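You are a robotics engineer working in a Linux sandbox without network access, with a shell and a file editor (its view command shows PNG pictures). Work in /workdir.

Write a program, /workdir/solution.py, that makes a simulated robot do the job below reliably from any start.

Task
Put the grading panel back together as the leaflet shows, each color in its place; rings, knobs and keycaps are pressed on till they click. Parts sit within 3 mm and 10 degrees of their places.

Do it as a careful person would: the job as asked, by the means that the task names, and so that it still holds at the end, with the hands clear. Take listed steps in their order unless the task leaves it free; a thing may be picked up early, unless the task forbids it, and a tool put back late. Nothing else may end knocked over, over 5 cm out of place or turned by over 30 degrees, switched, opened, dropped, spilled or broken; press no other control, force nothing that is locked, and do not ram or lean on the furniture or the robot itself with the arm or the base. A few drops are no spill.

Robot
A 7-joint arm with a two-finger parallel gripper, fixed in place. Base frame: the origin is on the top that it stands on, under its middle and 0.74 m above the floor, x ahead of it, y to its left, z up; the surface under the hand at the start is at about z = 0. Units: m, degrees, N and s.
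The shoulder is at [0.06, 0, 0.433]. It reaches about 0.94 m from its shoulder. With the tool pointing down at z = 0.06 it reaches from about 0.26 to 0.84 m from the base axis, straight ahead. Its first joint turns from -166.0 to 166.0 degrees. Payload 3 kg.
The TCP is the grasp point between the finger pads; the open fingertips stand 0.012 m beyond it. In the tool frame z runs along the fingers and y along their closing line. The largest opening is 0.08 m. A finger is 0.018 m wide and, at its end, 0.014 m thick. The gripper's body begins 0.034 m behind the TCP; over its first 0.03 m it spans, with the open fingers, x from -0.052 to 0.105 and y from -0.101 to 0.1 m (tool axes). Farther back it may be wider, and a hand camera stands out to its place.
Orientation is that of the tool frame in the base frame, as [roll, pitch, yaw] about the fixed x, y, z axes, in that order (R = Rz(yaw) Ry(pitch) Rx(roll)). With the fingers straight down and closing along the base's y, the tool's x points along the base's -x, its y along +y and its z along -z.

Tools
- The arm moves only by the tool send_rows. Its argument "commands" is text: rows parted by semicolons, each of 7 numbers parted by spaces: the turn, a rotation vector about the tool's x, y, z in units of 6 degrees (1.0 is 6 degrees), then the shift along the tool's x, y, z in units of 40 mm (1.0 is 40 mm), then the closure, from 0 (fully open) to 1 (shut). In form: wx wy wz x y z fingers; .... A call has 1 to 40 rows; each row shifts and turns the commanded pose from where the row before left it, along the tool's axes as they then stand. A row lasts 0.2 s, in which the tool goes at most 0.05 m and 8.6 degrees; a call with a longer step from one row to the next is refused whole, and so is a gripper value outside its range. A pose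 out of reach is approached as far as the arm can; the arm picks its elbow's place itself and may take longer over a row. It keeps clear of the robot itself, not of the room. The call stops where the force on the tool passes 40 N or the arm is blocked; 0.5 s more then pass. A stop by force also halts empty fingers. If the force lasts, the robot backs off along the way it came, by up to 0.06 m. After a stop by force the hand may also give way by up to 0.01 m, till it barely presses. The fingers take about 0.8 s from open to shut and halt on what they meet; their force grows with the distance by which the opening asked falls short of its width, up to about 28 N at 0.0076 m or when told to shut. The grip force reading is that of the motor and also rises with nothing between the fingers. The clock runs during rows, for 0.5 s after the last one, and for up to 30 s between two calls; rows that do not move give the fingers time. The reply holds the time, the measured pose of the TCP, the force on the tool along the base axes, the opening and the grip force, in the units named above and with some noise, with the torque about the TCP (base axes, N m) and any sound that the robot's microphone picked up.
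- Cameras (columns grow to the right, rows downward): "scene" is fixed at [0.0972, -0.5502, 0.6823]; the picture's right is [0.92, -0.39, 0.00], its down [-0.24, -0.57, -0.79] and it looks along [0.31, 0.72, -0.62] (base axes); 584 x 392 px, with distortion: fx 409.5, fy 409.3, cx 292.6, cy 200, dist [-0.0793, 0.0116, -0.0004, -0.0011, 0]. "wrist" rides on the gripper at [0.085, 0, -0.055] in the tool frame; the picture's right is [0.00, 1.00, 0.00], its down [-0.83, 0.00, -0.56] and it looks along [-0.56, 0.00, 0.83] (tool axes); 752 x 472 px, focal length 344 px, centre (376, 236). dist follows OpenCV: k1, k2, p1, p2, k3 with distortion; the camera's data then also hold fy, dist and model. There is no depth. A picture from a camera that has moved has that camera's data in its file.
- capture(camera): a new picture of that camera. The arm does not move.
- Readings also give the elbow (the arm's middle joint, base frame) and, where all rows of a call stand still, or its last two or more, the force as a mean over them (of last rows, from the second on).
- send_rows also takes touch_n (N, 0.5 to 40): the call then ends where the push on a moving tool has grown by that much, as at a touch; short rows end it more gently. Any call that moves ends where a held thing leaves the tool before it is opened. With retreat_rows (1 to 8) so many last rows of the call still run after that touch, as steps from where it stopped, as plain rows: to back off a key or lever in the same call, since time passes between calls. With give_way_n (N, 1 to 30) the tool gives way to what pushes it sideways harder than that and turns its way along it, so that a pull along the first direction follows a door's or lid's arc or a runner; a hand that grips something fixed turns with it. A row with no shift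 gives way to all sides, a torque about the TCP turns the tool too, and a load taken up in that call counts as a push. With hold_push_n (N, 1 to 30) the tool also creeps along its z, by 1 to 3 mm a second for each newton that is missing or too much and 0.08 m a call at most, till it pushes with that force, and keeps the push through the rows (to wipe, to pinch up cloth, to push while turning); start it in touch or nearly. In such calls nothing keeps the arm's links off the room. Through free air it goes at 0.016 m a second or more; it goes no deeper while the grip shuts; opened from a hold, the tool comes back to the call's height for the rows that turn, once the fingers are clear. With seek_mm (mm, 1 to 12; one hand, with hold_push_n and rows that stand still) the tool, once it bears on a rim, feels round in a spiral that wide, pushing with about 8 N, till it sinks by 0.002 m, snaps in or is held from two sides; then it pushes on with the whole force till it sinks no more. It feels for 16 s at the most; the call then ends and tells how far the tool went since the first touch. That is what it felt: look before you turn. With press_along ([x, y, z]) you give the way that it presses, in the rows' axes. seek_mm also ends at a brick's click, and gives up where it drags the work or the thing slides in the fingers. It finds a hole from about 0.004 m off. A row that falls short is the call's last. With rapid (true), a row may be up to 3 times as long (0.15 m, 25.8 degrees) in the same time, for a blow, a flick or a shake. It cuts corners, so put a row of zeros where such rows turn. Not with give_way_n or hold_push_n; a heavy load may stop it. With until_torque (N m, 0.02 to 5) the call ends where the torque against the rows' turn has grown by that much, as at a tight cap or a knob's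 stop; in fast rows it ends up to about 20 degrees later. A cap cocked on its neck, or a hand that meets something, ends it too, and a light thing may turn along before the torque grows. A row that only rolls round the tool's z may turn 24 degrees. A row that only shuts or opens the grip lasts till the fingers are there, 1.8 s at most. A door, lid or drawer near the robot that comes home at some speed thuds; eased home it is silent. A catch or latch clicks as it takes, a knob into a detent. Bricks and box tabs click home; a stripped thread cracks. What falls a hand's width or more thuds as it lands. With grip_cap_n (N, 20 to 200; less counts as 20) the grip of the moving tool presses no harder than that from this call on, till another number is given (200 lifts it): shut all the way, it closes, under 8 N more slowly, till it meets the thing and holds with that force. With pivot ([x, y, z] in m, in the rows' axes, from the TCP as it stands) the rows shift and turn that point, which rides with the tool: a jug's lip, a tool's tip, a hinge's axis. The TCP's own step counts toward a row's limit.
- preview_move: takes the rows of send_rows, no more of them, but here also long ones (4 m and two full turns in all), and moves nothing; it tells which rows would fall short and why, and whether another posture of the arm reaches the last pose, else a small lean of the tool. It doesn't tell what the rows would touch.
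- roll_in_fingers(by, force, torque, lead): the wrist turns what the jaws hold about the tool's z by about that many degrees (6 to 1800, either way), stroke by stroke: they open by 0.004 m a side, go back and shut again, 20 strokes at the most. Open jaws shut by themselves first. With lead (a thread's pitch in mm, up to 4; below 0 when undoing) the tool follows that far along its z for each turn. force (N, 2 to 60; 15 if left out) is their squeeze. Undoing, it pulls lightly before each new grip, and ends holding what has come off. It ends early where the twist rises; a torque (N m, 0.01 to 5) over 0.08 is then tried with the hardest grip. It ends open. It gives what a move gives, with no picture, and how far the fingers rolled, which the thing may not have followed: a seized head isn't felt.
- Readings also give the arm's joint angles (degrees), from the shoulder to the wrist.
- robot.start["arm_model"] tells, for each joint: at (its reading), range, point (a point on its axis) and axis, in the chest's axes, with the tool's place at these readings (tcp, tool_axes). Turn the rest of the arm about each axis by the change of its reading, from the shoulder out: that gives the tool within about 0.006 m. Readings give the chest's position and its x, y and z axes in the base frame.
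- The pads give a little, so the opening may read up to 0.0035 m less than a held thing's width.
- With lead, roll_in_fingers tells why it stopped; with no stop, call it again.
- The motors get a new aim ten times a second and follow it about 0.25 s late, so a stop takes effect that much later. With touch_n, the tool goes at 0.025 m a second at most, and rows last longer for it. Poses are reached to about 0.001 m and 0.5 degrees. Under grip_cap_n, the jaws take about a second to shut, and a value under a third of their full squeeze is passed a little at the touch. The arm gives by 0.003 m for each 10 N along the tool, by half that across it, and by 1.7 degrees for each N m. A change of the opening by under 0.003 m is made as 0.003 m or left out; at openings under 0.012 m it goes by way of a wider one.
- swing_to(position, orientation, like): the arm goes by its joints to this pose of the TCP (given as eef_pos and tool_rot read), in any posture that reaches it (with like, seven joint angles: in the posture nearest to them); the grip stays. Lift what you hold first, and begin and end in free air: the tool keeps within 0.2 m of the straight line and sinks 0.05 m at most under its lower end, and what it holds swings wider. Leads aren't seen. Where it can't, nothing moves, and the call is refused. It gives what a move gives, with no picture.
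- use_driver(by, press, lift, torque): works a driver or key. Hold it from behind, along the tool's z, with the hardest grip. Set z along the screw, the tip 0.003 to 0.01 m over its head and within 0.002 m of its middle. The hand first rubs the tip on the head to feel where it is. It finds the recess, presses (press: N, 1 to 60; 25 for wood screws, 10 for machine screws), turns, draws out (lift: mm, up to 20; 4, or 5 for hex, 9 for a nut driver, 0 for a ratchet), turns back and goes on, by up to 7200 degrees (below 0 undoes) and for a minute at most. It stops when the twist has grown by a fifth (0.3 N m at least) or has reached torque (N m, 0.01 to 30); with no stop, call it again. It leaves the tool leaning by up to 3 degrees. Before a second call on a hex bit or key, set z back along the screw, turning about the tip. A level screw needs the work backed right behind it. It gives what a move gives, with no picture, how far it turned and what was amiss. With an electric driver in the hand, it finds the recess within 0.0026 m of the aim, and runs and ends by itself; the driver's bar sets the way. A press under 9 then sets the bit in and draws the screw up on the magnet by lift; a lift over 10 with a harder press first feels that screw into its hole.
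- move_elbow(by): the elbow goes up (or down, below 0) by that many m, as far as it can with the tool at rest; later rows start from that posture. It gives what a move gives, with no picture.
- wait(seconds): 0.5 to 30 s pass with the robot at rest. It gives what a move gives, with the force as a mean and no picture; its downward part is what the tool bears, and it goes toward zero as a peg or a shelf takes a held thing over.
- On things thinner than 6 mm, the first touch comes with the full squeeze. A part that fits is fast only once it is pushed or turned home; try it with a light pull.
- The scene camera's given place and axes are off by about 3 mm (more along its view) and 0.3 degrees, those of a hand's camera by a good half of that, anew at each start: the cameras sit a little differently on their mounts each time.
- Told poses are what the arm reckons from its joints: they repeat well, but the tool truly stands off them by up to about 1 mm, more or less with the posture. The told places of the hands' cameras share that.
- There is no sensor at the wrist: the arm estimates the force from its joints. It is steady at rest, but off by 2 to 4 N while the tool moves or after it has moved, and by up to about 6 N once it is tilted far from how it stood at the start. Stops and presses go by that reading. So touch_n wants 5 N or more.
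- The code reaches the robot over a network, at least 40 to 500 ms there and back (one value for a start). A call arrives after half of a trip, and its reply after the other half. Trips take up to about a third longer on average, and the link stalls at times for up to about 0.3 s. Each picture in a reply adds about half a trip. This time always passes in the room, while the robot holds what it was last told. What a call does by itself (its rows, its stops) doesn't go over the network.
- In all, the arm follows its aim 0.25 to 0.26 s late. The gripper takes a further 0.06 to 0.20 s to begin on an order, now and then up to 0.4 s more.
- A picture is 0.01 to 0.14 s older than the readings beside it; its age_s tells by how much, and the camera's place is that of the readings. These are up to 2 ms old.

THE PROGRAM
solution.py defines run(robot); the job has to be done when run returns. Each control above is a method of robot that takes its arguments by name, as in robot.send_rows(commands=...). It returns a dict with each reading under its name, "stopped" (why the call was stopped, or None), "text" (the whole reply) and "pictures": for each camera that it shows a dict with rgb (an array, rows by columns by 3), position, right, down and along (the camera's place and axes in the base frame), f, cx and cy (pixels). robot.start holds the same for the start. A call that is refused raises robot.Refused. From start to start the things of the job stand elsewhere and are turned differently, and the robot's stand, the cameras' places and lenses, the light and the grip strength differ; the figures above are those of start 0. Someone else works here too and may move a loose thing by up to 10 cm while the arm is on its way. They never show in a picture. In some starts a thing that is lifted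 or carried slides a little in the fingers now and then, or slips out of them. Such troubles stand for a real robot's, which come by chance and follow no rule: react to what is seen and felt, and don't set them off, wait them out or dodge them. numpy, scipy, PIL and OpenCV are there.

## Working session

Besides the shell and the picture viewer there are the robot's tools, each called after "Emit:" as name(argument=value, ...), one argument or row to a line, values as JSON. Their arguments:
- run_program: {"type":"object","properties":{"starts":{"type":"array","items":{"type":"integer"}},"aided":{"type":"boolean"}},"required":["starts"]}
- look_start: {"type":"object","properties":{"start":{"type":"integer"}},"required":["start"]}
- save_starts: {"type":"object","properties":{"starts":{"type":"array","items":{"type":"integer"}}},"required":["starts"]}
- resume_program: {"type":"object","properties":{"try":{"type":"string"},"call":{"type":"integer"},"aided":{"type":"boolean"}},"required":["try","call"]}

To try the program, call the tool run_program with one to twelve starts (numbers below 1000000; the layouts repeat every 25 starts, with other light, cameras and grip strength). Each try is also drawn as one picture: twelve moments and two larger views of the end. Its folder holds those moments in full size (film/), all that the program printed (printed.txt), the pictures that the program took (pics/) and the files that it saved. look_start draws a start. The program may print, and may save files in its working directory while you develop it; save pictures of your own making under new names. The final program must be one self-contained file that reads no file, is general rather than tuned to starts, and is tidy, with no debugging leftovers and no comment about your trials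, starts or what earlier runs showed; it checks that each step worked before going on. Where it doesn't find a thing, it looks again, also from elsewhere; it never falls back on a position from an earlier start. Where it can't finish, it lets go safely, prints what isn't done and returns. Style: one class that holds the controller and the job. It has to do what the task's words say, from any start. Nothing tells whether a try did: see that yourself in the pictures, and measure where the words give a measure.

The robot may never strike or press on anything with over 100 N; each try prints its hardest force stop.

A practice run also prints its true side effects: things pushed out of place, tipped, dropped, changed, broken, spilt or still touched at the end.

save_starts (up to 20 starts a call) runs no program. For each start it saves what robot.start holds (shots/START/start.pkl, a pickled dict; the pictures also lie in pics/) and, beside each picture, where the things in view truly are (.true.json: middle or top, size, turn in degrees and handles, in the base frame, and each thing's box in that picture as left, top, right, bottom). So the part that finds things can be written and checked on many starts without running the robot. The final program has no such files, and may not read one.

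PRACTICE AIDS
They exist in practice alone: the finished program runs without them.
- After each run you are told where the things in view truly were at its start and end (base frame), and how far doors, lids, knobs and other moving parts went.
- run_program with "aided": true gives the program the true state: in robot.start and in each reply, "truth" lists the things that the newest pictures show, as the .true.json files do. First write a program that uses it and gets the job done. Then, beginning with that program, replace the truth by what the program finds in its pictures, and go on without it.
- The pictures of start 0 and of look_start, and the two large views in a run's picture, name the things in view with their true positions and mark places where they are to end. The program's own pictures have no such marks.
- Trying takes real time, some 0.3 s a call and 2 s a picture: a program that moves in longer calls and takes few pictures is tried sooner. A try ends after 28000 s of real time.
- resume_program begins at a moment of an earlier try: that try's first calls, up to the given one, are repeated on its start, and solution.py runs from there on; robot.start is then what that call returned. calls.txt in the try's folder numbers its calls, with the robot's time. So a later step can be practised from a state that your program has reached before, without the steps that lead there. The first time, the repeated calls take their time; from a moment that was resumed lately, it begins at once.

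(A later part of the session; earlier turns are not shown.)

Emit:
run_program(
  starts=[136,139,144,123,125,128,130,132,137,141,142,147],
  aided=true,
)

```text
start 136: the program ran to its end; ended at 758 s after 426 calls; force stops 0; side effects: none; picture: runs/018_start136/film.png
truly, at the start (base frame, m): grading panel middle [0.265, 0.354, 0.019], turned 178.0 degrees; black trackball middle [0.26, 0.579, 0.022], turned 84.0 degrees; grey trackball middle [0.345, 0.57, 0.022], turned 84.0 degrees; white trackball middle [0.175, 0.587, 0.022], turned 84.0 degrees; trackball ring middle [0.101, 0.716, 0.007], turned -129.0 degrees; trackball ring middle [0.27, 0.678, 0.011], turned 84.0 degrees; trackball ring middle [0.354, 0.67, 0.011], turned 84.0 degrees; red knob middle [0.286, 0.115, 0.014], turned 90.0 degrees; green knob middle [0.288, -0.025, 0.014], turned 90.0 degrees; blue knob middle [0.337, 0.046, 0.014], turned 90.0 degrees; white knob middle [0.237, 0.045, 0.014], turned 90.0 degrees; white knob middle [0.386, 0.116, 0.014], turned 90.0 degrees; yellow keycap middle [0.336, 0.116, 0.012], turned -90.0 degrees; teal keycap middle [0.236, 0.115, 0.012], turned -81.0 degrees; teal keycap middle [0.387, 0.046, 0.012], turned -99.0 degrees; orange keycap middle [0.238, -0.025, 0.012], turned -90.0 degrees
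truly, at the end (base frame, m): grading panel middle [0.264, 0.351, 0.019], turned 178.0 degrees; black trackball middle [0.359, 0.393, 0.029], turned 69.0 degrees; grey trackball middle [0.266, 0.397, 0.029], turned 88.0 degrees; white trackball middle [0.174, 0.401, 0.029], turned 84.0 degrees; trackball ring middle [0.266, 0.397, 0.033], turned 128.0 degrees; trackball ring middle [0.174, 0.401, 0.033], turned 115.0 degrees; trackball ring middle [0.358, 0.393, 0.033], turned 100.0 degrees; red knob middle [0.376, 0.278, 0.038], turned 121.0 degrees; green knob middle [0.33, 0.28, 0.038], turned 136.0 degrees; blue knob middle [0.284, 0.282, 0.038], turned 121.0 degrees; white knob middle [0.238, 0.284, 0.038], turned 46.0 degrees; white knob middle [0.193, 0.286, 0.038], turned 120.0 degrees; white knob middle [0.147, 0.288, 0.038], turned -75.0 degrees; yellow keycap middle [0.379, 0.325, 0.037], turned 178.0 degrees; yellow keycap middle [0.346, 0.326, 0.037], turned -93.0 degrees; teal keycap middle [0.313, 0.328, 0.037], turned 87.0 degrees
calls 426 pics 81 real 757 s

start 139: the program ran to its end; ended at 782 s after 417 calls; force stops 0; side effects: none; picture: runs/018_start139/film.png
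truly, at the start (base frame, m): grading panel middle [0.294, 0.406, 0.019], turned 159.0 degrees; black trackball middle [0.295, 0.64, 0.022], turned 90.0 degrees; grey trackball middle [0.38, 0.64, 0.022], turned 90.0 degrees; white trackball middle [0.21, 0.64, 0.022], turned 90.0 degrees; trackball ring middle [0.097, 0.694, 0.007], turned -20.0 degrees; trackball ring middle [0.295, 0.74, 0.011], turned 90.0 degrees; trackball ring middle [0.38, 0.74, 0.011], turned 90.0 degrees; red knob middle [0.292, 0.194, 0.014], turned 88.0 degrees; green knob middle [0.286, 0.054, 0.014], turned 88.0 degrees; blue knob middle [0.339, 0.122, 0.014], turned 88.0 degrees; white knob middle [0.189, 0.128, 0.014], turned 88.0 degrees; white knob middle [0.239, 0.126, 0.014], turned 88.0 degrees; white knob middle [0.392, 0.19, 0.014], turned 88.0 degrees; yellow keycap middle [0.342, 0.192, 0.012], turned -92.0 degrees; teal keycap middle [0.242, 0.196, 0.012], turned -83.0 degrees; teal keycap middle [0.389, 0.12, 0.012], turned -101.0 degrees
truly, at the end (base frame, m): grading panel middle [0.294, 0.406, 0.019], turned 159.0 degrees; black trackball middle [0.396, 0.416, 0.029], turned 60.0 degrees; grey trackball middle [0.311, 0.449, 0.029], turned 87.0 degrees; white trackball middle [0.225, 0.482, 0.029], turned 90.0 degrees; trackball ring middle [0.225, 0.482, 0.033], turned -31.0 degrees; trackball ring middle [0.311, 0.448, 0.033], turned -46.0 degrees; trackball ring middle [0.397, 0.415, 0.033], turned -75.0 degrees; red knob middle [0.377, 0.301, 0.038], turned 72.0 degrees; green knob middle [0.334, 0.317, 0.038], turned 103.0 degrees; blue knob middle [0.291, 0.334, 0.038], turned 119.0 degrees; white knob middle [0.248, 0.35, 0.038], turned -153.0 degrees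; white knob middle [0.162, 0.384, 0.038], turned 148.0 degrees; white knob middle [0.205, 0.367, 0.038], turned 133.0 degrees; yellow keycap middle [0.394, 0.344, 0.037], turned 158.0 degrees; yellow keycap middle [0.364, 0.356, 0.037], turned -112.0 degrees; teal keycap middle [0.333, 0.368, 0.037], turned 69.0 degrees
calls 417 pics 81 real 766 s

start 144: the program ran to its end; ended at 715 s after 440 calls; force stops 0; side effects: none; picture: runs/018_start144/film.png
truly, at the start (base frame, m): grading panel middle [0.24, 0.315, 0.019], turned 7.0 degrees; black trackball middle [0.292, 0.558, 0.022], turned 78.0 degrees; grey trackball middle [0.376, 0.54, 0.022], turned 78.0 degrees; white trackball middle [0.209, 0.575, 0.022], turned 78.0 degrees; trackball ring middle [0.216, 0.711, 0.011], turned 122.0 degrees; trackball ring middle [0.313, 0.655, 0.011], turned 78.0 degrees; trackball ring middle [0.396, 0.638, 0.011], turned 78.0 degrees; red knob middle [0.293, 0.122, 0.014], turned 87.0 degrees; green knob middle [0.287, -0.018, 0.014], turned 87.0 degrees; blue knob middle [0.34, 0.05, 0.014], turned 87.0 degrees; white knob middle [0.19, 0.057, 0.014], turned 87.0 degrees; white knob middle [0.24, 0.055, 0.014], turned 87.0 degrees; white knob middle [0.393, 0.118, 0.014], turned 87.0 degrees; yellow keycap middle [0.187, -0.013, 0.012], turned -102.0 degrees; yellow keycap middle [0.343, 0.12, 0.012], turned -93.0 degrees; teal keycap middle [0.244, 0.125, 0.012], turned -84.0 degrees
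truly, at the end (base frame, m): grading panel middle [0.239, 0.313, 0.019], turned 7.0 degrees; black trackball middle [0.154, 0.256, 0.029], turned 37.0 degrees; grey trackball middle [0.245, 0.267, 0.029], turned 78.0 degrees; white trackball middle [0.336, 0.278, 0.029], turned 48.0 degrees; trackball ring middle [0.336, 0.278, 0.033], turned 106.0 degrees; trackball ring middle [0.154, 0.256, 0.033], turned 63.0 degrees; trackball ring middle [0.245, 0.267, 0.033], turned 93.0 degrees; red knob middle [0.117, 0.367, 0.038], turned 133.0 degrees; green knob middle [0.163, 0.372, 0.038], turned 147.0 degrees; blue knob middle [0.208, 0.378, 0.038], turned 117.0 degrees; white knob middle [0.345, 0.394, 0.038], turned 72.0 degrees; white knob middle [0.3, 0.389, 0.038], turned 130.0 degrees; white knob middle [0.254, 0.383, 0.038], turned 117.0 degrees; yellow keycap middle [0.155, 0.324, 0.037], turned 7.0 degrees; yellow keycap middle [0.122, 0.32, 0.037], turned 7.0 degrees; teal keycap middle [0.221, 0.332, 0.037], turned -83.0 degrees
calls 440 pics 93 real 741 s

start 123: the program ran to its end; ended at 651 s after 439 calls; force stops 0; side effects: none; picture: runs/018_start123/film.png
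truly, at the start (base frame, m): grading panel middle [0.227, 0.349, 0.019], turned 154.0 degrees; black trackball middle [0.27, 0.586, 0.022], turned 88.0 degrees; grey trackball middle [0.355, 0.583, 0.022], turned 88.0 degrees; white trackball middle [0.185, 0.589, 0.022], turned 88.0 degrees; trackball ring middle [0.189, 0.689, 0.011], turned 88.0 degrees; trackball ring middle [0.274, 0.686, 0.011], turned 88.0 degrees; trackball ring middle [0.359, 0.683, 0.011], turned 88.0 degrees; red knob middle [0.295, 0.125, 0.014], turned 90.0 degrees; green knob middle [0.295, -0.015, 0.014], turned 90.0 degrees; blue knob middle [0.345, 0.055, 0.014], turned 90.0 degrees; white knob middle [0.195, 0.055, 0.014], turned 90.0 degrees; white knob middle [0.245, 0.055, 0.014], turned 90.0 degrees; white knob middle [0.395, 0.125, 0.014], turned 90.0 degrees; yellow keycap middle [0.345, 0.125, 0.012], turned -90.0 degrees; teal keycap middle [0.245, 0.125, 0.012], turned -81.0 degrees; teal keycap middle [0.395, 0.055, 0.012], turned -99.0 degrees
truly, at the end (base frame, m): grading panel middle [0.227, 0.349, 0.019], turned 154.0 degrees; black trackball middle [0.33, 0.35, 0.029], turned 57.0 degrees; grey trackball middle [0.246, 0.39, 0.029], turned 87.0 degrees; white trackball middle [0.163, 0.429, 0.029], turned 91.0 degrees; trackball ring middle [0.247, 0.39, 0.033], turned 105.0 degrees; trackball ring middle [0.33, 0.35, 0.033], turned 90.0 degrees; trackball ring middle [0.164, 0.43, 0.033], turned 118.0 degrees; red knob middle [0.301, 0.237, 0.038], turned 76.0 degrees; green knob middle [0.259, 0.257, 0.038], turned 105.0 degrees; blue knob middle [0.218, 0.277, 0.038], turned 150.0 degrees; white knob middle [0.135, 0.317, 0.038], turned -26.0 degrees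; white knob middle [0.094, 0.337, 0.038], turned 169.0 degrees; white knob middle [0.177, 0.297, 0.038], turned -180.0 degrees; yellow keycap middle [0.322, 0.28, 0.037], turned -26.0 degrees; yellow keycap middle [0.292, 0.294, 0.037], turned -115.0 degrees; teal keycap middle [0.262, 0.308, 0.037], turned 65.0 degrees
calls 439 pics 90 real 725 s

start 125: the program ran to its end; ended at 719 s after 439 calls; force stops 0; side effects: none; picture: runs/018_start125/film.png
truly, at the start (base frame, m): grading panel middle [0.342, 0.256, 0.019], turned 98.0 degrees; black trackball middle [0.295, 0.49, 0.022], turned 90.0 degrees; grey trackball middle [0.38, 0.49, 0.022], turned 90.0 degrees; white trackball middle [0.21, 0.49, 0.022], turned 90.0 degrees; trackball ring middle [0.217, 0.632, 0.011], turned -107.0 degrees; trackball ring middle [0.295, 0.59, 0.011], turned 90.0 degrees; trackball ring middle [0.38, 0.59, 0.011], turned 90.0 degrees; red knob middle [0.284, 0.019, 0.014], turned 90.0 degrees; green knob middle [0.283, -0.121, 0.014], turned 90.0 degrees; blue knob middle [0.334, -0.051, 0.014], turned 90.0 degrees; white knob middle [0.184, -0.05, 0.014], turned 90.0 degrees; white knob middle [0.234, -0.051, 0.014], turned 90.0 degrees; white knob middle [0.384, 0.019, 0.014], turned 90.0 degrees; yellow keycap middle [0.183, -0.12, 0.012], turned -99.0 degrees; yellow keycap middle [0.334, 0.019, 0.012], turned -90.0 degrees; teal keycap middle [0.234, 0.019, 0.012], turned -81.0 degrees
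truly, at the end (base frame, m): grading panel middle [0.34, 0.255, 0.019], turned 98.0 degrees; black trackball middle [0.399, 0.171, 0.029], turned 60.0 degrees; grey trackball middle [0.386, 0.262, 0.029], turned 75.0 degrees; white trackball middle [0.373, 0.353, 0.029], turned 66.0 degrees; trackball ring middle [0.386, 0.262, 0.033], turned -137.0 degrees; trackball ring middle [0.399, 0.171, 0.033], turned 84.0 degrees; trackball ring middle [0.373, 0.353, 0.033], turned 75.0 degrees; red knob middle [0.289, 0.132, 0.038], turned 120.0 degrees; green knob middle [0.283, 0.177, 0.038], turned 164.0 degrees; blue knob middle [0.276, 0.223, 0.038], turned 171.0 degrees; white knob middle [0.256, 0.359, 0.038], turned -136.0 degrees; white knob middle [0.263, 0.314, 0.038], turned 168.0 degrees; white knob middle [0.27, 0.268, 0.038], turned 179.0 degrees; yellow keycap middle [0.331, 0.171, 0.037], turned -171.0 degrees; yellow keycap middle [0.336, 0.138, 0.037], turned 8.0 degrees; teal keycap middle [0.322, 0.236, 0.037], turned 7.0 degrees
calls 439 pics 85 real 759 s

start 128: the program ran to its end; ended at 645 s after 396 calls; force stops 0; side effects: none; picture: runs/018_start128/film.png
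truly, at the start (base frame, m): grading panel middle [0.42, -0.052, 0.019], turned 47.0 degrees; black trackball middle [0.555, 0.138, 0.022], turned 45.0 degrees; grey trackball middle [0.615, 0.078, 0.022], turned 45.0 degrees; white trackball middle [0.495, 0.198, 0.022], turned 45.0 degrees; trackball ring middle [0.602, 0.293, 0.011], turned -124.0 degrees; trackball ring middle [0.626, 0.208, 0.011], turned 45.0 degrees; trackball ring middle [0.686, 0.148, 0.011], turned 45.0 degrees; red knob middle [0.24, -0.182, 0.014], turned 47.0 degrees; green knob middle [0.145, -0.285, 0.014], turned 47.0 degrees; blue knob middle [0.229, -0.267, 0.014], turned 47.0 degrees; white knob middle [0.119, -0.166, 0.014], turned 47.0 degrees; white knob middle [0.155, -0.2, 0.014], turned 47.0 degrees; white knob middle [0.313, -0.25, 0.014], turned 47.0 degrees; yellow keycap middle [0.071, -0.217, 0.012], turned -142.0 degrees; yellow keycap middle [0.276, -0.216, 0.012], turned -133.0 degrees; teal keycap middle [0.203, -0.148, 0.012], turned -124.0 degrees
truly, at the end (base frame, m): grading panel middle [0.418, -0.052, 0.019], turned 47.0 degrees; black trackball middle [0.39, -0.15, 0.029], turned 0.0 degrees; grey trackball middle [0.452, -0.083, 0.029], turned 15.0 degrees; white trackball middle [0.515, -0.016, 0.029], turned 17.0 degrees; trackball ring middle [0.452, -0.083, 0.033], turned 179.0 degrees; trackball ring middle [0.389, -0.151, 0.033], turned 27.0 degrees; trackball ring middle [0.515, -0.016, 0.033], turned 45.0 degrees; red knob middle [0.29, -0.089, 0.038], turned 78.0 degrees; green knob middle [0.322, -0.056, 0.038], turned 122.0 degrees; blue knob middle [0.353, -0.022, 0.038], turned 112.0 degrees; white knob middle [0.447, 0.078, 0.038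], turned 136.0 degrees; white knob middle [0.416, 0.045, 0.038], turned 78.0 degrees; white knob middle [0.384, 0.011, 0.038], turned 108.0 degrees; yellow keycap middle [0.347, -0.098, 0.037], turned -43.0 degrees; yellow keycap middle [0.324, -0.122, 0.037], turned -42.0 degrees; teal keycap middle [0.392, -0.05, 0.037], turned 137.0 degrees
calls 396 pics 77 real 672 s

start 130: the program ran to its end; ended at 768 s after 410 calls; force stops 0; side effects: none; picture: runs/018_start130/film.png
truly, at the start (base frame, m): grading panel middle [0.242, 0.397, 0.019], turned -92.0 degrees; black trackball middle [0.285, 0.638, 0.022], turned 89.0 degrees; grey trackball middle [0.37, 0.637, 0.022], turned 89.0 degrees; white trackball middle [0.2, 0.64, 0.022], turned 89.0 degrees; trackball ring middle [0.2, 0.763, 0.011], turned 74.0 degrees; trackball ring middle [0.287, 0.738, 0.011], turned 89.0 degrees; trackball ring middle [0.372, 0.737, 0.011], turned 89.0 degrees; red knob middle [0.295, 0.175, 0.014], turned 90.0 degrees; green knob middle [0.295, 0.035, 0.014], turned 90.0 degrees; blue knob middle [0.345, 0.105, 0.014], turned 90.0 degrees; white knob middle [0.195, 0.105, 0.014], turned 90.0 degrees; white knob middle [0.245, 0.105, 0.014], turned 90.0 degrees; white knob middle [0.395, 0.175, 0.014], turned 90.0 degrees; yellow keycap middle [0.345, 0.175, 0.012], turned -90.0 degrees; teal keycap middle [0.245, 0.175, 0.012], turned -81.0 degrees; teal keycap middle [0.395, 0.105, 0.012], turned -99.0 degrees
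truly, at the end (base frame, m): grading panel middle [0.242, 0.396, 0.019], turned -92.0 degrees; black trackball middle [0.199, 0.49, 0.029], turned 89.0 degrees; grey trackball middle [0.196, 0.398, 0.029], turned 104.0 degrees; white trackball middle [0.194, 0.306, 0.029], turned 104.0 degrees; trackball ring middle [0.196, 0.398, 0.033], turned -77.0 degrees; trackball ring middle [0.193, 0.306, 0.033], turned 179.0 degrees; trackball ring middle [0.199, 0.49, 0.033], turned -76.0 degrees; red knob middle [0.313, 0.509, 0.038], turned 121.0 degrees; green knob middle [0.312, 0.463, 0.038], turned 132.0 degrees; blue knob middle [0.311, 0.417, 0.038], turned 134.0 degrees; white knob middle [0.309, 0.371, 0.038], turned 135.0 degrees; white knob middle [0.308, 0.325, 0.038], turned 121.0 degrees; white knob middle [0.307, 0.279, 0.038], turned 105.0 degrees; yellow keycap middle [0.266, 0.511, 0.037], turned -91.0 degrees; yellow keycap middle [0.265, 0.478, 0.037], turned -2.0 degrees; teal keycap middle [0.264, 0.445, 0.037], turned -2.0 degrees
calls 410 pics 78 real 770 s

start 132: the program ran to its end; ended at 621 s after 415 calls; force stops 0; side effects: none; picture: runs/018_start132/film.png
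truly, at the start (base frame, m): grading panel middle [0.509, 0.072, 0.019], turned -42.0 degrees; black trackball middle [0.688, 0.277, 0.022], turned 50.0 degrees; grey trackball middle [0.753, 0.222, 0.022], turned 50.0 degrees; white trackball middle [0.624, 0.332, 0.022], turned 50.0 degrees; trackball ring middle [0.654, 0.5, 0.007], turned 101.0 degrees; trackball ring middle [0.753, 0.353, 0.011], turned 50.0 degrees; trackball ring middle [0.818, 0.298, 0.011], turned 50.0 degrees; red knob middle [0.373, -0.045, 0.014], turned 48.0 degrees; green knob middle [0.28, -0.149, 0.014], turned 48.0 degrees; blue knob middle [0.364, -0.13, 0.014], turned 48.0 degrees; white knob middle [0.252, -0.031, 0.014], turned 48.0 degrees; white knob middle [0.29, -0.064, 0.014], turned 48.0 degrees; white knob middle [0.448, -0.112, 0.014], turned 48.0 degrees; yellow keycap middle [0.206, -0.083, 0.012], turned -141.0 degrees; yellow keycap middle [0.411, -0.078, 0.012], turned -132.0 degrees; teal keycap middle [0.336, -0.012, 0.012], turned -123.0 degrees
truly, at the end (base frame, m): grading panel middle [0.509, 0.073, 0.019], turned -42.0 degrees; black trackball middle [0.409, 0.1, 0.029], turned 40.0 degrees; grey trackball middle [0.478, 0.039, 0.029], turned 33.0 degrees; white trackball middle [0.547, -0.023, 0.029], turned 19.0 degrees; trackball ring middle [0.409, 0.1, 0.033], turned -31.0 degrees; trackball ring middle [0.478, 0.039, 0.033], turned -103.0 degrees; trackball ring middle [0.547, -0.022, 0.033], turned -134.0 degrees; red knob middle [0.468, 0.201, 0.038], turned 94.0 degrees; green knob middle [0.502, 0.17, 0.038], turned 79.0 degrees; blue knob middle [0.537, 0.14, 0.038], turned 79.0 degrees; white knob middle [0.64, 0.048, 0.038], turned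 61.0 degrees; white knob middle [0.605, 0.078, 0.038], turned 64.0 degrees; white knob middle [0.571, 0.109, 0.038], turned 64.0 degrees; yellow keycap middle [0.461, 0.144, 0.037], turned 48.0 degrees; yellow keycap middle [0.436, 0.166, 0.037], turned -131.0 degrees; teal keycap middle [0.51, 0.1, 0.037], turned -131.0 degrees
calls 415 pics 86 real 692 s

start 137: the program ran to its end; ended at 586 s after 407 calls; force stops 0; side effects: none; picture: runs/018_start137/film.png
truly, at the start (base frame, m): grading panel middle [0.356, -0.011, 0.019], turned 149.0 degrees; black trackball middle [0.551, 0.122, 0.022], turned 45.0 degrees; grey trackball middle [0.611, 0.062, 0.022], turned 45.0 degrees; white trackball middle [0.49, 0.181, 0.022], turned 45.0 degrees; trackball ring middle [0.469, 0.325, 0.007], turned 48.0 degrees; trackball ring middle [0.621, 0.193, 0.011], turned 45.0 degrees; trackball ring middle [0.682, 0.133, 0.011], turned 45.0 degrees; red knob middle [0.242, -0.183, 0.014], turned 41.0 degrees; green knob middle [0.137, -0.275, 0.014], turned 41.0 degrees; blue knob middle [0.222, -0.267, 0.014], turned 41.0 degrees; white knob middle [0.124, -0.154, 0.014], turned 41.0 degrees; white knob middle [0.156, -0.191, 0.014], turned 41.0 degrees; white knob middle [0.308, -0.258, 0.014], turned 41.0 degrees; yellow keycap middle [0.071, -0.2, 0.012], turned -148.0 degrees; yellow keycap middle [0.275, -0.221, 0.012], turned -139.0 degrees; teal keycap middle [0.209, -0.145, 0.012], turned -130.0 degrees
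truly, at the end (base frame, m): grading panel middle [0.356, -0.012, 0.019], turned 149.0 degrees; black trackball middle [0.458, -0.02, 0.029], turned 25.0 degrees; grey trackball middle [0.38, 0.028, 0.029], turned 45.0 degrees; white trackball middle [0.301, 0.075, 0.029], turned 30.0 degrees; trackball ring middle [0.458, -0.02, 0.033], turned 10.0 degrees; trackball ring middle [0.301, 0.075, 0.033], turned 60.0 degrees; trackball ring middle [0.38, 0.028, 0.033], turned 31.0 degrees; red knob middle [0.419, -0.13, 0.038], turned 87.0 degrees; green knob middle [0.379, -0.106, 0.038], turned 101.0 degrees; blue knob middle [0.34, -0.082, 0.038], turned 86.0 degrees; white knob middle [0.301, -0.058, 0.038], turned 101.0 degrees; white knob middle [0.261, -0.034, 0.038], turned 56.0 degrees; white knob middle [0.222, -0.01, 0.038], turned 116.0 degrees; yellow keycap middle [0.444, -0.09, 0.037], turned -121.0 degrees; yellow keycap middle [0.415, -0.073, 0.037], turned -121.0 degrees; teal keycap middle [0.387, -0.055, 0.037], turned -121.0 degrees
calls 407 pics 81 real 608 s

start 141: the program ran to its end; ended at 591 s after 377 calls; force stops 0; side effects: none; picture: runs/018_start141/film.png
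truly, at the start (base frame, m): grading panel middle [0.468, 0.16, 0.019], turned -35.0 degrees; black trackball middle [0.681, 0.283, 0.022], turned 42.0 degrees; grey trackball middle [0.738, 0.22, 0.022], turned 42.0 degrees; white trackball middle [0.624, 0.346, 0.022], turned 42.0 degrees; trackball ring middle [0.698, 0.413, 0.011], turned 42.0 degrees; trackball ring middle [0.755, 0.35, 0.011], turned 42.0 degrees; trackball ring middle [0.812, 0.287, 0.011], turned 42.0 degrees; red knob middle [0.395, -0.034, 0.014], turned 43.0 degrees; green knob middle [0.292, -0.129, 0.014], turned 43.0 degrees; blue knob middle [0.377, -0.118, 0.014], turned 43.0 degrees; white knob middle [0.275, -0.008, 0.014], turned 43.0 degrees; white knob middle [0.309, -0.045, 0.014], turned 43.0 degrees; white knob middle [0.463, -0.107, 0.014], turned 43.0 degrees; yellow keycap middle [0.224, -0.055, 0.012], turned -146.0 degrees; yellow keycap middle [0.429, -0.071, 0.012], turned -137.0 degrees; teal keycap middle [0.361, 0.003, 0.012], turned -128.0 degrees
truly, at the end (base frame, m): grading panel middle [0.465, 0.159, 0.019], turned -35.0 degrees; black trackball middle [0.363, 0.173, 0.029], turned 43.0 degrees; grey trackball middle [0.439, 0.121, 0.029], turned 43.0 degrees; white trackball middle [0.514, 0.068, 0.029], turned 27.0 degrees; trackball ring middle [0.363, 0.173, 0.033], turned 73.0 degrees; trackball ring middle [0.439, 0.121, 0.033], turned -91.0 degrees; trackball ring middle [0.514, 0.068, 0.033], turned -107.0 degrees; red knob middle [0.409, 0.28, 0.038], turned 88.0 degrees; green knob middle [0.447, 0.254, 0.038], turned 88.0 degrees; blue knob middle [0.485, 0.228, 0.038], turned 73.0 degrees; white knob middle [0.598, 0.149, 0.038], turned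 58.0 degrees; white knob middle [0.56, 0.175, 0.038], turned 73.0 degrees; white knob middle [0.523, 0.201, 0.038], turned 74.0 degrees; yellow keycap middle [0.409, 0.223, 0.037], turned -35.0 degrees; yellow keycap middle [0.382, 0.242, 0.037], turned -125.0 degrees; teal keycap middle [0.463, 0.185, 0.037], turned -124.0 degrees
calls 377 pics 73 real 640 s

start 142: the program ran to its end; ended at 698 s after 462 calls; force stops 4, the hardest at 40 N; side effects: none; picture: runs/018_start142/film.png
truly, at the start (base frame, m): grading panel middle [0.254, 0.41, 0.019], turned 24.0 degrees; black trackball middle [0.302, 0.636, 0.022], turned 88.0 degrees; grey trackball middle [0.387, 0.633, 0.022], turned 88.0 degrees; white trackball middle [0.217, 0.639, 0.022], turned 88.0 degrees; trackball ring middle [0.081, 0.693, 0.007], turned 0.0 degrees; trackball ring middle [0.306, 0.736, 0.011], turned 88.0 degrees; trackball ring middle [0.391, 0.733, 0.011], turned 88.0 degrees; red knob middle [0.278, 0.186, 0.014], turned 91.0 degrees; green knob middle [0.28, 0.046, 0.014], turned 91.0 degrees; blue knob middle [0.329, 0.117, 0.014], turned 91.0 degrees; white knob middle [0.179, 0.115, 0.014], turned 91.0 degrees; white knob middle [0.229, 0.116, 0.014], turned 91.0 degrees; white knob middle [0.378, 0.188, 0.014], turned 91.0 degrees; yellow keycap middle [0.18, 0.045, 0.012], turned -98.0 degrees; yellow keycap middle [0.328, 0.187, 0.012], turned -89.0 degrees; teal keycap middle [0.228, 0.186, 0.012], turned -80.0 degrees
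truly, at the end (base frame, m): grading panel middle [0.253, 0.409, 0.019], turned 24.0 degrees; black trackball middle [0.189, 0.329, 0.029], turned 91.0 degrees; grey trackball middle [0.272, 0.367, 0.029], turned 88.0 degrees; white trackball middle [0.357, 0.405, 0.029], turned 73.0 degrees; trackball ring middle [0.189, 0.329, 0.033], turned -27.0 degrees; trackball ring middle [0.272, 0.367, 0.033], turned -36.0 degrees; trackball ring middle [0.356, 0.405, 0.033], turned -64.0 degrees; red knob middle [0.121, 0.424, 0.038], turned 121.0 degrees; green knob middle [0.163, 0.442, 0.038], turned 151.0 degrees; blue knob middle [0.204, 0.461, 0.038], turned 137.0 degrees; white knob middle [0.33, 0.518, 0.038], turned 151.0 degrees; white knob middle [0.288, 0.499, 0.038], turned 122.0 degrees; white knob middle [0.246, 0.48, 0.038], turned 136.0 degrees; yellow keycap middle [0.17, 0.394, 0.037], turned 24.0 degrees; yellow keycap middle [0.14, 0.38, 0.037], turned -65.0 degrees; teal keycap middle [0.23, 0.421, 0.037], turned 114.0 degrees
calls 462 pics 89 real 751 s

start 147: the program ran to its end; ended at 655 s after 401 calls; force stops 0; side effects: none; picture: runs/018_start147/film.png
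truly, at the start (base frame, m): grading panel middle [0.279, 0.401, 0.019], turned -88.0 degrees; black trackball middle [0.295, 0.64, 0.022], turned 90.0 degrees; grey trackball middle [0.38, 0.64, 0.022], turned 90.0 degrees; white trackball middle [0.21, 0.64, 0.022], turned 90.0 degrees; trackball ring middle [0.09, 0.678, 0.007], turned 24.0 degrees; trackball ring middle [0.295, 0.74, 0.011], turned 90.0 degrees; trackball ring middle [0.38, 0.74, 0.011], turned 90.0 degrees; red knob middle [0.29, 0.179, 0.014], turned 86.0 degrees; green knob middle [0.282, 0.039, 0.014], turned 86.0 degrees; blue knob middle [0.336, 0.106, 0.014], turned 86.0 degrees; white knob middle [0.186, 0.115, 0.014], turned 86.0 degrees; white knob middle [0.236, 0.112, 0.014], turned 86.0 degrees; white knob middle [0.39, 0.172, 0.014], turned 86.0 degrees; yellow keycap middle [0.182, 0.045, 0.012], turned -103.0 degrees; yellow keycap middle [0.34, 0.176, 0.012], turned -94.0 degrees; teal keycap middle [0.24, 0.182, 0.012], turned -85.0 degrees
truly, at the end (base frame, m): grading panel middle [0.279, 0.399, 0.019], turned -88.0 degrees; black trackball middle [0.23, 0.49, 0.029], turned 90.0 degrees; grey trackball middle [0.233, 0.398, 0.029], turned 89.0 degrees; white trackball middle [0.236, 0.306, 0.029], turned 77.0 degrees; trackball ring middle [0.236, 0.306, 0.033], turned -10.0 degrees; trackball ring middle [0.233, 0.398, 0.033], turned -30.0 degrees; trackball ring middle [0.23, 0.49, 0.033], turned -46.0 degrees; red knob middle [0.343, 0.516, 0.038], turned 101.0 degrees; green knob middle [0.345, 0.47, 0.038], turned 131.0 degrees; blue knob middle [0.346, 0.424, 0.038], turned 130.0 degrees; white knob middle [0.348, 0.378, 0.038], turned 128.0 degrees; white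 knob middle [0.349, 0.332, 0.038], turned 102.0 degrees; white knob middle [0.351, 0.286, 0.038], turned 102.0 degrees; yellow keycap middle [0.296, 0.515, 0.037], turned -88.0 degrees; yellow keycap middle [0.297, 0.482, 0.037], turned 2.0 degrees; teal keycap middle [0.298, 0.449, 0.037], turned -178.0 degrees
calls 401 pics 77 real 685 s
```

```bash
cd /workdir; ls; ls runs | tail -20; cat dev/sm.sh; wc -l src/*
```

```text
dev
pics
runs
shots
solution.py
src
src_v1
src_v2
src_v3
start0
016_start115
016_start119
016_start121
016_start123
016_start124
016_start145
016_start170
017_start123
018_start123
018_start125
018_start128
018_start130
018_start132
018_start136
018_start137
018_start139
018_start141
018_start142
018_start144
018_start147
#!/bin/bash
# summary of a batch
for d in /workdir/runs/$1_*; do echo "${d##*_}: $(grep -E '^PRINT|^!! (refind|draw|pull)|^-- set_down|^Traceback|^!! ' $d/log.txt | grep -v -E 'calls|!! recover' | sed 's/PRINT //' | cut -c1-90 | sort | uniq -c | awk '{$1=$1};1' | tr '\n' ';') $(grep -E '^   inhand' $d/log.txt | python3 -c "
import sys,re,numpy as np
L=[l.strip() for l in sys.stdin]; D=np.array([eval(re.search(r'\[.*?\]',l).group()) for l in L]).reshape(-1,3)
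m=np.median(D,0) if len(D) else 0
print([l[7:] for l,d in zip(L,D) if abs(d[2]-m[2])>3 or np.hypot(*(d-m)[:2])>3.7 or int(l.split()[-1])>6] or '')")"; done
grep -H -E "leant|blocked|pop|thud" /workdir/runs/$1_*/log.txt | grep -v -E "PRINT|!!" | sed "s/F \[.*J \[[^]]*\]//" | cut -c14-230
grep -H -B1 "passed its limit" /workdir/runs/$1_*/log.txt | grep "passed its" | grep -v "hold_push_n': 22" | cut -c14-200
  252 src/a_head.py
  125 src/b_init.py
  462 src/c_see.py
  118 src/d_search.py
  119 src/e_plan.py
  245 src/f_job.py
 1321 total
```

```bash
cd /workdir; dev/sm.sh 018 2>&1 | head -150
```

```text
start123: 2 -- set_down;1 white knob: the part is not between the fingers; 
start125: 2 -- set_down;1 blue knob: the part is no longer where it was seen; 
start128: 1 -- set_down; 
start130: 1 -- set_down; 
start132: 1 white knob: the part is no longer where it was seen; 
start136: 2 -- set_down; 
start137: 1 -- set_down; 
start139: 1 -- set_down;1 purple keycap: the part is no longer where it was seen; ['white knob [-2.0, -4.0, 1.0] tilt 0', 'white knob [-2.0, -4.0, 0.0] tilt 0']
start141:  
start142: 2 !! pull test;2 -- set_down;2 silver ring: the part did not click;1 silver ring: the part is not between the fingers; ['trackball ring [-1.0, -0.0, 5.0] tilt 10', 'trackball ring [-1.0, 0.0, 5.0] tilt 2', 'trackball ring [-1.0, -1.0, 5.0] tilt 11', 'trackball ring [-1.0, -0.0, 6.0] tilt 2']
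start144: 2 -- set_down; 
start147: 1 -- set_down; 
/018_start142/log.txt:115 send_rows 5 {'hold_push_n': 28, 'press_along': [-0.21, -0.0, 0.98], 'seek_mm': 4} t 171.3 [189.1, 333.1, 40.1] [-180.0, -12.2, -105.1] F [0.9, 0.1, -0.3] op 0.05
/018_start142/log.txt:130 send_rows 10 {'hold_push_n': 28, 'press_along': [-0.21, -0.0, 0.98]} t 193.2 [189.5, 333.7, 39.9] [179.9, -11.7, -105.1] F [0.5, -1.0, 2.1] op 0.0572 31.0 J [76,
/018_start142/log.txt:131 send_rows 5 {'hold_push_n': 28, 'press_along': [-0.2, -0.0, 0.98], 'seek_mm': 4} t 199.7 [189.6, 333.0, 39.9] [180.0, -11.9, -107.1] F [0.4, -0.4, -0.9] op 0.057
```

```bash
cd /workdir; cat src/a_head.py src/b_init.py
```

```text
"""Reassembles the grading panel in the order of its leaflet.

The hand camera finds the panel by its print and calibrates itself on it. Each part is
then found by its outline and colour, gripped (with a leaning hand where the arm's own
stand or its reach demand that), set on its seat and pressed till it clicks.
Lengths are in m, angles in degrees, forces in N.
"""
from contextlib import suppress
from types import SimpleNamespace as Record

import cv2
import numpy as np
from scipy.optimize import least_squares, linear_sum_assignment
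from scipy.spatial.transform import Rotation

UP = np.array([0.0, 0.0, 1.0])
NONE = np.zeros(3)

# The parts. profile: (half width, height over the foot) from the foot up; faces: the same
# for the edges of a pale top; tips: how far over the foot the fingertips grip; seated:
# height of the foot on the panel; entry: how far over that the part meets its post;
# presses: the pushes to try in turn, as (force, mm to feel round for the post).
KINDS = {
    "ball": Record(width=0.034, height=0.034, tips=0.0125, seated=0.012, entry=0.018, profile=None),
    "ring": Record(width=0.058, height=0.014, tips=0.005, seated=0.0265, entry=0.005,
                   profile=[(0.029, 0.0), (0.029, 0.0125), (0.0275, 0.014)],
                   faces=[(0.0292, 0.0124), (0.0159, 0.011)], presses=[(22, 0), (28, 0), (28, 4)]),
    "knob": Record(width=0.018, height=0.019, tips=0.005, seated=0.029, entry=0.009,
                   profile=[(0.009, 0.0), (0.009, 0.0182), (0.0082, 0.019)],
                   faces=[(0.0089, 0.0187)], presses=[(20, 4), (27, 0)]),
    "keycap": Record(width=0.019, height=0.015, tips=0.003, seated=0.0295, entry=0.005,
                     profile=[(0.0094, 0.0), (0.0094, 0.010), (0.0079, 0.015)], presses=[(20, 4), (27, 0)]),
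}
HUES = {"knob": {"red": 0, "green": 112, "blue": 226},
        "keycap": {"orange": 23, "yellow": 50, "teal": 172, "purple": 278}}
# How light the balls look against the tray, and the rough colours for drawing the panel.
LIGHTNESS = {"black": 0.35, "grey": 0.85, "white": 1.3}
PAINT = {"black": (45, 45, 48), "grey": (115, 115, 120), "white": (205, 200, 195),
         "silver": (170, 170, 170), "red": (165, 45, 40), "green": (60, 125, 50),
         "blue": (45, 65, 150), "yellow": (185, 155, 45), "teal": (45, 135, 125),
         "orange": (185, 90, 40), "purple": (105, 55, 135), "panel": (65, 65, 68)}

# The panel in its own frame: u along the rows, v from the trackballs toward the knobs.
PANEL_HALF = np.array([0.145, 0.090])
PANEL_TOP = 0.026
TRAY_FLOOR = 0.004
TRAY_RIM = 0.010
KNOBS = ["red", "green", "blue", "white", "white", "white"]
KEYS = ["yellow", "yellow", "teal", "teal", "orange", "orange", "purple", "purple"]
WELL_UV = [(0.092 * (i - 1), -0.047) for i in range(3)]
KNOB_UV = [(0.0459 * (i - 2.5), 0.06705) for i in range(6)]
KEY_UV = [(0.03296 * (i - 3.5), 0.0201) for i in range(8)]
# The leaflet's steps, each a list of (kind, colour, place).
LEAFLET = [
    [("ball", colour, uv) for colour, uv in zip(["black", "grey", "white"], WELL_UV)],
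    [("ring", "silver", uv) for uv in WELL_UV],
    [("knob", KNOBS[i], KNOB_UV[i]) for i in range(0, 3)],
    [("knob", KNOBS[i], KNOB_UV[i]) for i in range(3, 6)],
    [("keycap", KEYS[i], KEY_UV[i]) for i in range(0, 4)],
    [("keycap", KEYS[i], KEY_UV[i]) for i in range(4, 8)],
]
# The marks printed on the panel, as (form, colour, place).
MARKS = ([("circle", colour, uv) for colour, uv in zip(KNOBS, KNOB_UV)]
         + [("bar", colour, (u, 0.00715)) for colour, (u, _) in zip(KEYS, KEY_UV)]
         + [(form, "white", (0.0919 * i - 0.1101, -0.0822))
            for i, form in enumerate(["loop", "loop", "dot"])])
# What stands on a bare seat, as (half width, top).
POSTS = {"ball": (0.021, 0.030), "knob": (0.0035, 0.038), "keycap": (0.0045, 0.034)}

# The robot: its shoulder, the radius of its trunk, the plate that it stands on, and boxes
# round the hand in the tool frame, each as its lowest and highest corner.
SHOULDER = np.array([0.06, 0.0, 0.433])
TRUNK = 0.10
PLATE = ((-0.2, -0.132, 0.07), (0.149, 0.218, 0.10))
HAND = [((-0.019, -0.094, -0.050), (0.019, 0.094, -0.034)),
        ((-0.020, -0.101, -0.100), (0.020, 0.101, -0.050)),
        ((-0.052, -0.022, -0.100), (-0.020, 0.022, -0.047)),
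        ((0.077, -0.012, -0.096), (0.093, 0.012, -0.054)),
        ((0.068, -0.018, -0.089), (0.102, 0.018, -0.061))]
WRIST = ((-0.05, -0.05, -0.27), (0.05, 0.05, -0.10))
# One finger, with y counted outward from its pad.
FINGER = [((-0.009, 0.0, -0.006), (0.009, 0.014, 0.012)),
          ((-0.010, 0.006, -0.020), (0.010, 0.021, -0.006)),
          ((-0.0105, 0.010, -0.036), (0.0105, 0.027, -0.020))]
FULL_OPENING = 0.08
CAMERA_PITCH = 34.3
SWELL = 0.3
CARRY_HEIGHT = 0.09
SURVEY_HEIGHT = 0.33
LEANS = (0, 12, -12, 20, -20, 28, 36, 44, 48, 52, 56)
# The room between a pad and a part, before taking it and after letting it go.
PICK_GAP = 0.007
RELEASE_GAP = 0.003
# How far the hand backs off a part to look at it.
HOVER = 0.06
# Beyond this distance from the robot, tall things like the leaflet may stand behind the parts.
OPEN_GROUND = 0.40
# The time on the robot's clock after which nothing more is tried.
PATIENCE = 3000


def turn(axis, degrees):
    return Rotation.from_rotvec(np.radians(degrees) * np.asarray(axis, float)).as_matrix()


def unit(vectors):
    return vectors / (np.linalg.norm(vectors, axis=-1, keepdims=True) + 1e-12)


def wrap(angle, period=360.0):
    return (angle + period / 2) % period - period / 2


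def heading(degrees):
    return np.array([np.cos(np.radians(degrees)), np.sin(np.radians(degrees)), 0.0])


def polar(point):
    """Distance and bearing of a point from the shoulder axis."""
    x, y = np.asarray(point)[:2] - SHOULDER[:2]
    return np.hypot(x, y), np.degrees(np.arctan2(y, x))


def tool_pose(position, yaw, lean=0.0):
    """A pose with the camera's side facing yaw and the fingers leaning toward that side.

    twist is the yaw against the arm's bearing. Both are counted as the last joint winds,
    so that no turn from one yaw to another leads through that joint's stop.
    """
    axes = turn(UP, yaw) @ np.diag([1.0, -1.0, -1.0]) @ turn((0, 1, 0), lean)
    bearing = polar(position - 0.2 * axes[:, 2])[1]
    twist = (yaw - bearing - 45) % 360 + 45
    return Record(position=np.array(position, float), yaw=bearing + twist, lean=lean, axes=axes, twist=twist)


def shifted(pose, by):
    return tool_pose(pose.position + by, pose.yaw, pose.lean)


def backed(pose, distance):
    return shifted(pose, -distance * pose.axes[:, 2])


def between(start, goal, share):
    return tool_pose(*(getattr(start, key) * (1 - share) + getattr(goal, key) * share
                       for key in ("position", "yaw", "lean")))


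def in_open(pose, height=None):
    """The pose moved to a distance from the robot at which the hand can turn freely."""
    distance, bearing = polar(pose.position)
    height = pose.position[2] if height is None else height
    wanted = np.clip(distance, 0.30 if height < 0.13 else 0.34, 0.70)
    return shifted(pose, (wanted - distance) * heading(bearing) + (height - pose.position[2]) * UP)


def high_pose(distance, bearing, twist=180, lean=0.0):
    return tool_pose(np.r_[SHOULDER[:2], SURVEY_HEIGHT] + distance * heading(bearing), bearing + twist, lean)


def lookout(target):
    """A high pose from which the camera sees a point on the table."""
    distance, bearing = polar(target)
    stand = np.clip(distance - 0.12, 0.35, 0.52)
    lean = CAMERA_PITCH - np.degrees(np.arctan2(distance - stand + 0.10, SURVEY_HEIGHT + 0.08))
    return high_pose(stand, bearing, lean=np.clip(lean, 0, 40))


def wrist_line(pose):
    """The line from the shoulder to the wrist: its least length, and its angle to the fingers."""
    x, y, z = pose.axes.T @ (backed(pose, 0.21).position - SHOULDER)
    across = np.hypot(x, y) - 0.088
    return np.hypot(across, z), np.degrees(np.arctan2(across, z))


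def cramp(pose):
    """How near a grip is to folding the elbow or bending the wrist to its stop; 4 is too near."""
    return max(0.0, (0.235 - wrist_line(backed(pose, HOVER))[0]) / 0.008, (43 - wrist_line(pose)[1]) / 1.5)


def as_text(rows):
    return "; ".join(" ".join(f"{value:.5f}" for value in row) for row in rows)


def camera_axes(picture):
    return Rotation.from_matrix(np.stack([picture[key] for key in ("right", "down", "along")], 1)).as_matrix()


def box_points(box, spacing=1.0):
    """Points on the surface of a box."""
    ticks = [np.linspace(a, b, 2 + int((b - a) / spacing)) for a, b in zip(*box)]
    points = np.stack(np.meshgrid(*ticks), -1).reshape(-1, 3)
    return points[(np.isclose(points, box[0]) | np.isclose(points, box[1])).any(1)]


def off_plate(points):
    """How near the nearest of the points comes to the robot's plate."""
    return np.maximum(PLATE[0] - points, points - PLATE[1]).max(1).min()


def overhang(pose):
    """How far the hovering hand and wrist reach out over the ground behind a grip, the low parts counting most."""
    points = np.vstack([box_points(box) for box in (*HAND, WRIST)]) @ pose.axes.T + backed(pose, HOVER).position
    outmost = np.max(np.hypot(*(points - SHOULDER).T[:2]) - 0.5 * points[:, 2])
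    return max(0.0, outmost - max(polar(pose.position)[0] + 0.05, OPEN_GROUND))


def finger_points(opening, side, spacing=1.0):
    points = np.vstack([box_points(box, spacing) for box in FINGER])
    return (points + (0, opening / 2, 0)) * (1, side, 1)


def rim(half, z, square=False, count=32):
    """A level circle or square round the z axis."""
    angles = np.arange(count) * 2 * np.pi / count
    xy = np.stack([np.cos(angles), np.sin(angles)], 1)
    if square:
        xy /= np.abs(xy).max(1, keepdims=True)
    return np.c_[half * xy, np.full(count, z)]


def project(view, points):
    """Pixel indices of points in the base frame."""
    local = (points - view.origin) @ view.axes
    return view.centre + view.focal * local[..., :2] / np.maximum(local[..., 2:], 1e-3)


def on_level(view, pixels, z):
    """Where the rays through these pixels meet the height z."""
    flat = (np.asarray(pixels, float) - view.centre) / view.focal
    rays = np.concatenate([flat, np.ones_like(flat[..., :1])], -1) @ view.axes.T
    return view.origin + rays * (z - view.origin[2]) / np.minimum(rays[..., 2:], -1e-3)


def sample(image, pixels):
    """Values of an image at a 2-D array of pixels; zero outside of it."""
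    return cv2.remap(image, np.clip(pixels, -1e4, 1e4).astype(np.float32), None, cv2.INTER_LINEAR)


def vertex(before, middle, after):
    """Offset of the peak of a parabola through three samples."""
    return np.clip(0.5 * (before - after) / np.minimum(before - 2 * middle + after, -1e-9), -1, 1)


def opponents(rgb):
    """Brightness and two colour axes."""
    return np.float32(rgb) @ np.float32([[1 / 3, 1 / 3, 1 / 3], [0.9, -0.9, 0], [0.45, 0.45, -0.9]]).T


def tones(rgb):
    return opponents(np.log(np.float32(rgb) + 25))


class PanelJob:
    """The controller, what it knows of the table, and the steps of the job."""

    def __init__(self, robot):
        self.robot = robot
        self.state = robot.start
        self.aim = self.measured()
        self.closure = 0.0
        self.clicked = False
        camera = robot.start["pictures"]["wrist"]
        self.mount_axes = self.aim.axes.T @ camera_axes(camera)
        self.mount_place = self.aim.axes.T @ (camera["position"] - self.aim.position)
        self.mount_error = np.zeros(6)
        self.panel = None
        self.steps = [[Record(kind=kind, colour=colour, uv=uv, done=False) for kind, colour, uv in step]
                      for step in LEAFLET]
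        self.seats = [seat for step in self.steps for seat in step]
        self.parts = []
        self.free_spots = []
        self.held = None
        self.last_place = self.aim.position
        self.scans = 0

    # ---------------------------------------------------------------- the arm

    def measured(self):
        """The pose of the tool as the arm reads it."""
        axes = Rotation.from_euler("xyz", self.state["tool_rot"], degrees=True).as_matrix()
        pose = tool_pose(self.state["eef_pos"], np.degrees(np.arctan2(axes[0, 1], -axes[1, 1])),
                         np.degrees(np.arcsin(axes[2, 0])))
        pose.axes = axes
        return pose

    def rows(self, poses, stride, swing):
        """Rows from the commanded pose through these poses, in steps of at most stride and swing."""
        rows, last = [], self.aim
        for start, goal in zip([self.aim] + poses, poses):
            count = int(np.ceil(max(np.linalg.norm(goal.position - start.position) / stride,
                                    np.hypot(goal.yaw - start.yaw, goal.lean - start.lean) / swing) - 1e-6))
            for index in range(count):
                pose = between(start, goal, (index + 1) / count)
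                spin = Rotation.from_matrix(last.axes.T @ pose.axes).as_rotvec(degrees=True)
                shift = last.axes.T @ (pose.position - last.position)
                rows.append([*spin / 6, *shift / 0.04, self.closure])
                last = pose
        return rows

    def still(self, count=1):
        return [[0, 0, 0, 0, 0, 0, self.closure]] * count

    def send(self, rows, **options):
        """Sends rows, listens for a click and checks that a held part is still there."""
        for first in range(0, len(rows), 40):
            self.state = self.robot.send_rows(commands=as_text(rows[first:first + 40]), **options)
            self.clicked |= any(sound in str(self.state.get("heard")) for sound in ("snap", "click"))
            if self.held and self.state["opening"] < 0.6 * KINDS[self.held.kind].width:
                self.aim = self.measured()
                self.held, self.last_place = None, self.aim.position
                raise RuntimeError("the part slipped out of the fingers")
            if self.state["stopped"]:
                break

    def move(self, *poses, stride=0.045, **options):
        """Moves through the poses; true if the last one was reached without a stop."""
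        self.send(self.rows(list(poses), stride, 7.5) + self.still(), **options)
        now, goal = self.measured(), poses[-1]
        miss = np.linalg.norm(now.position - goal.position)
        askew = np.degrees(Rotation.from_matrix(now.axes.T @ goal.axes).magnitude())
        self.aim = now if self.state["stopped"] or miss > 0.0015 or askew > 0.7 else goal
        return not self.state["stopped"] and miss < 0.01 and askew < 4

    def go(self, *poses, **options):
        """Moves through free air."""
        if not self.move(*poses, **options):
            raise RuntimeError(self.state["stopped"] or "a pose was out of reach")

    def settle(self, pose):
        """Takes out what the tool stands off a pose that it has gone to."""
        now = self.measured()
        if np.linalg.norm((now.position - pose.position)[:2]) > 0.0005:
            self.aim = now
            self.go(pose)

    def set_opening(self, opening):
        self.closure = float(np.clip(1 - opening / FULL_OPENING, 0, 1))
        self.send(self.still())

    def in_reach(self, poses):
        """Whether the arm can go through these poses from where it is."""
        try:
            reply = self.robot.preview_move(commands=as_text(self.rows(poses, 0.3, 45) + self.still()))
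        except self.robot.Refused:
            return False
        return "fall short" not in reply["text"]

    def route(self, goal):
        """A way to a pose that keeps above the parts and off the robot's stand."""
        height = max(self.aim.position[2], goal.position[2], CARRY_HEIGHT)
        start, end = (in_open(pose, height) for pose in (self.aim, goal))
        across = [in_open(between(start, end, share), height) for share in (0.25, 0.5, 0.75)]
        return [in_open(self.aim), start, *across, end, in_open(goal), goal]

    def travel(self, goal):
        self.go(*self.route(goal))

    def swing(self, goal):
        """Rises and goes to a high pose by the joints, which brings the elbow back to the top.

        It goes in short arcs, as the arm would find its own way for a long one, blind to the room.
        """
        distance, here = polar(self.aim.position)
        if self.aim.position[2] < SURVEY_HEIGHT - 0.03:
            self.move(in_open(self.aim), high_pose(np.clip(distance, 0.42, 0.52), here, self.aim.twist))
        there = polar(goal.position)[1]
        bearings = np.linspace(here, there, 2 + int(abs(there - here) / 55))[1:-1]
        for pose in [high_pose(0.42, bearing) for bearing in bearings] + [goal]:
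            try:
                self.state = self.robot.swing_to(
                    position=pose.position.tolist(),
                    orientation=Rotation.from_matrix(pose.axes).as_euler("xyz", degrees=True).tolist(),
                    like=[float(pose.yaw - pose.twist), 0.0, 0.0, 140.0, 0.0, 60.0, float(180 - pose.twist)])
                self.aim = self.measured()
            except self.robot.Refused:
                self.move(*self.route(pose))
```

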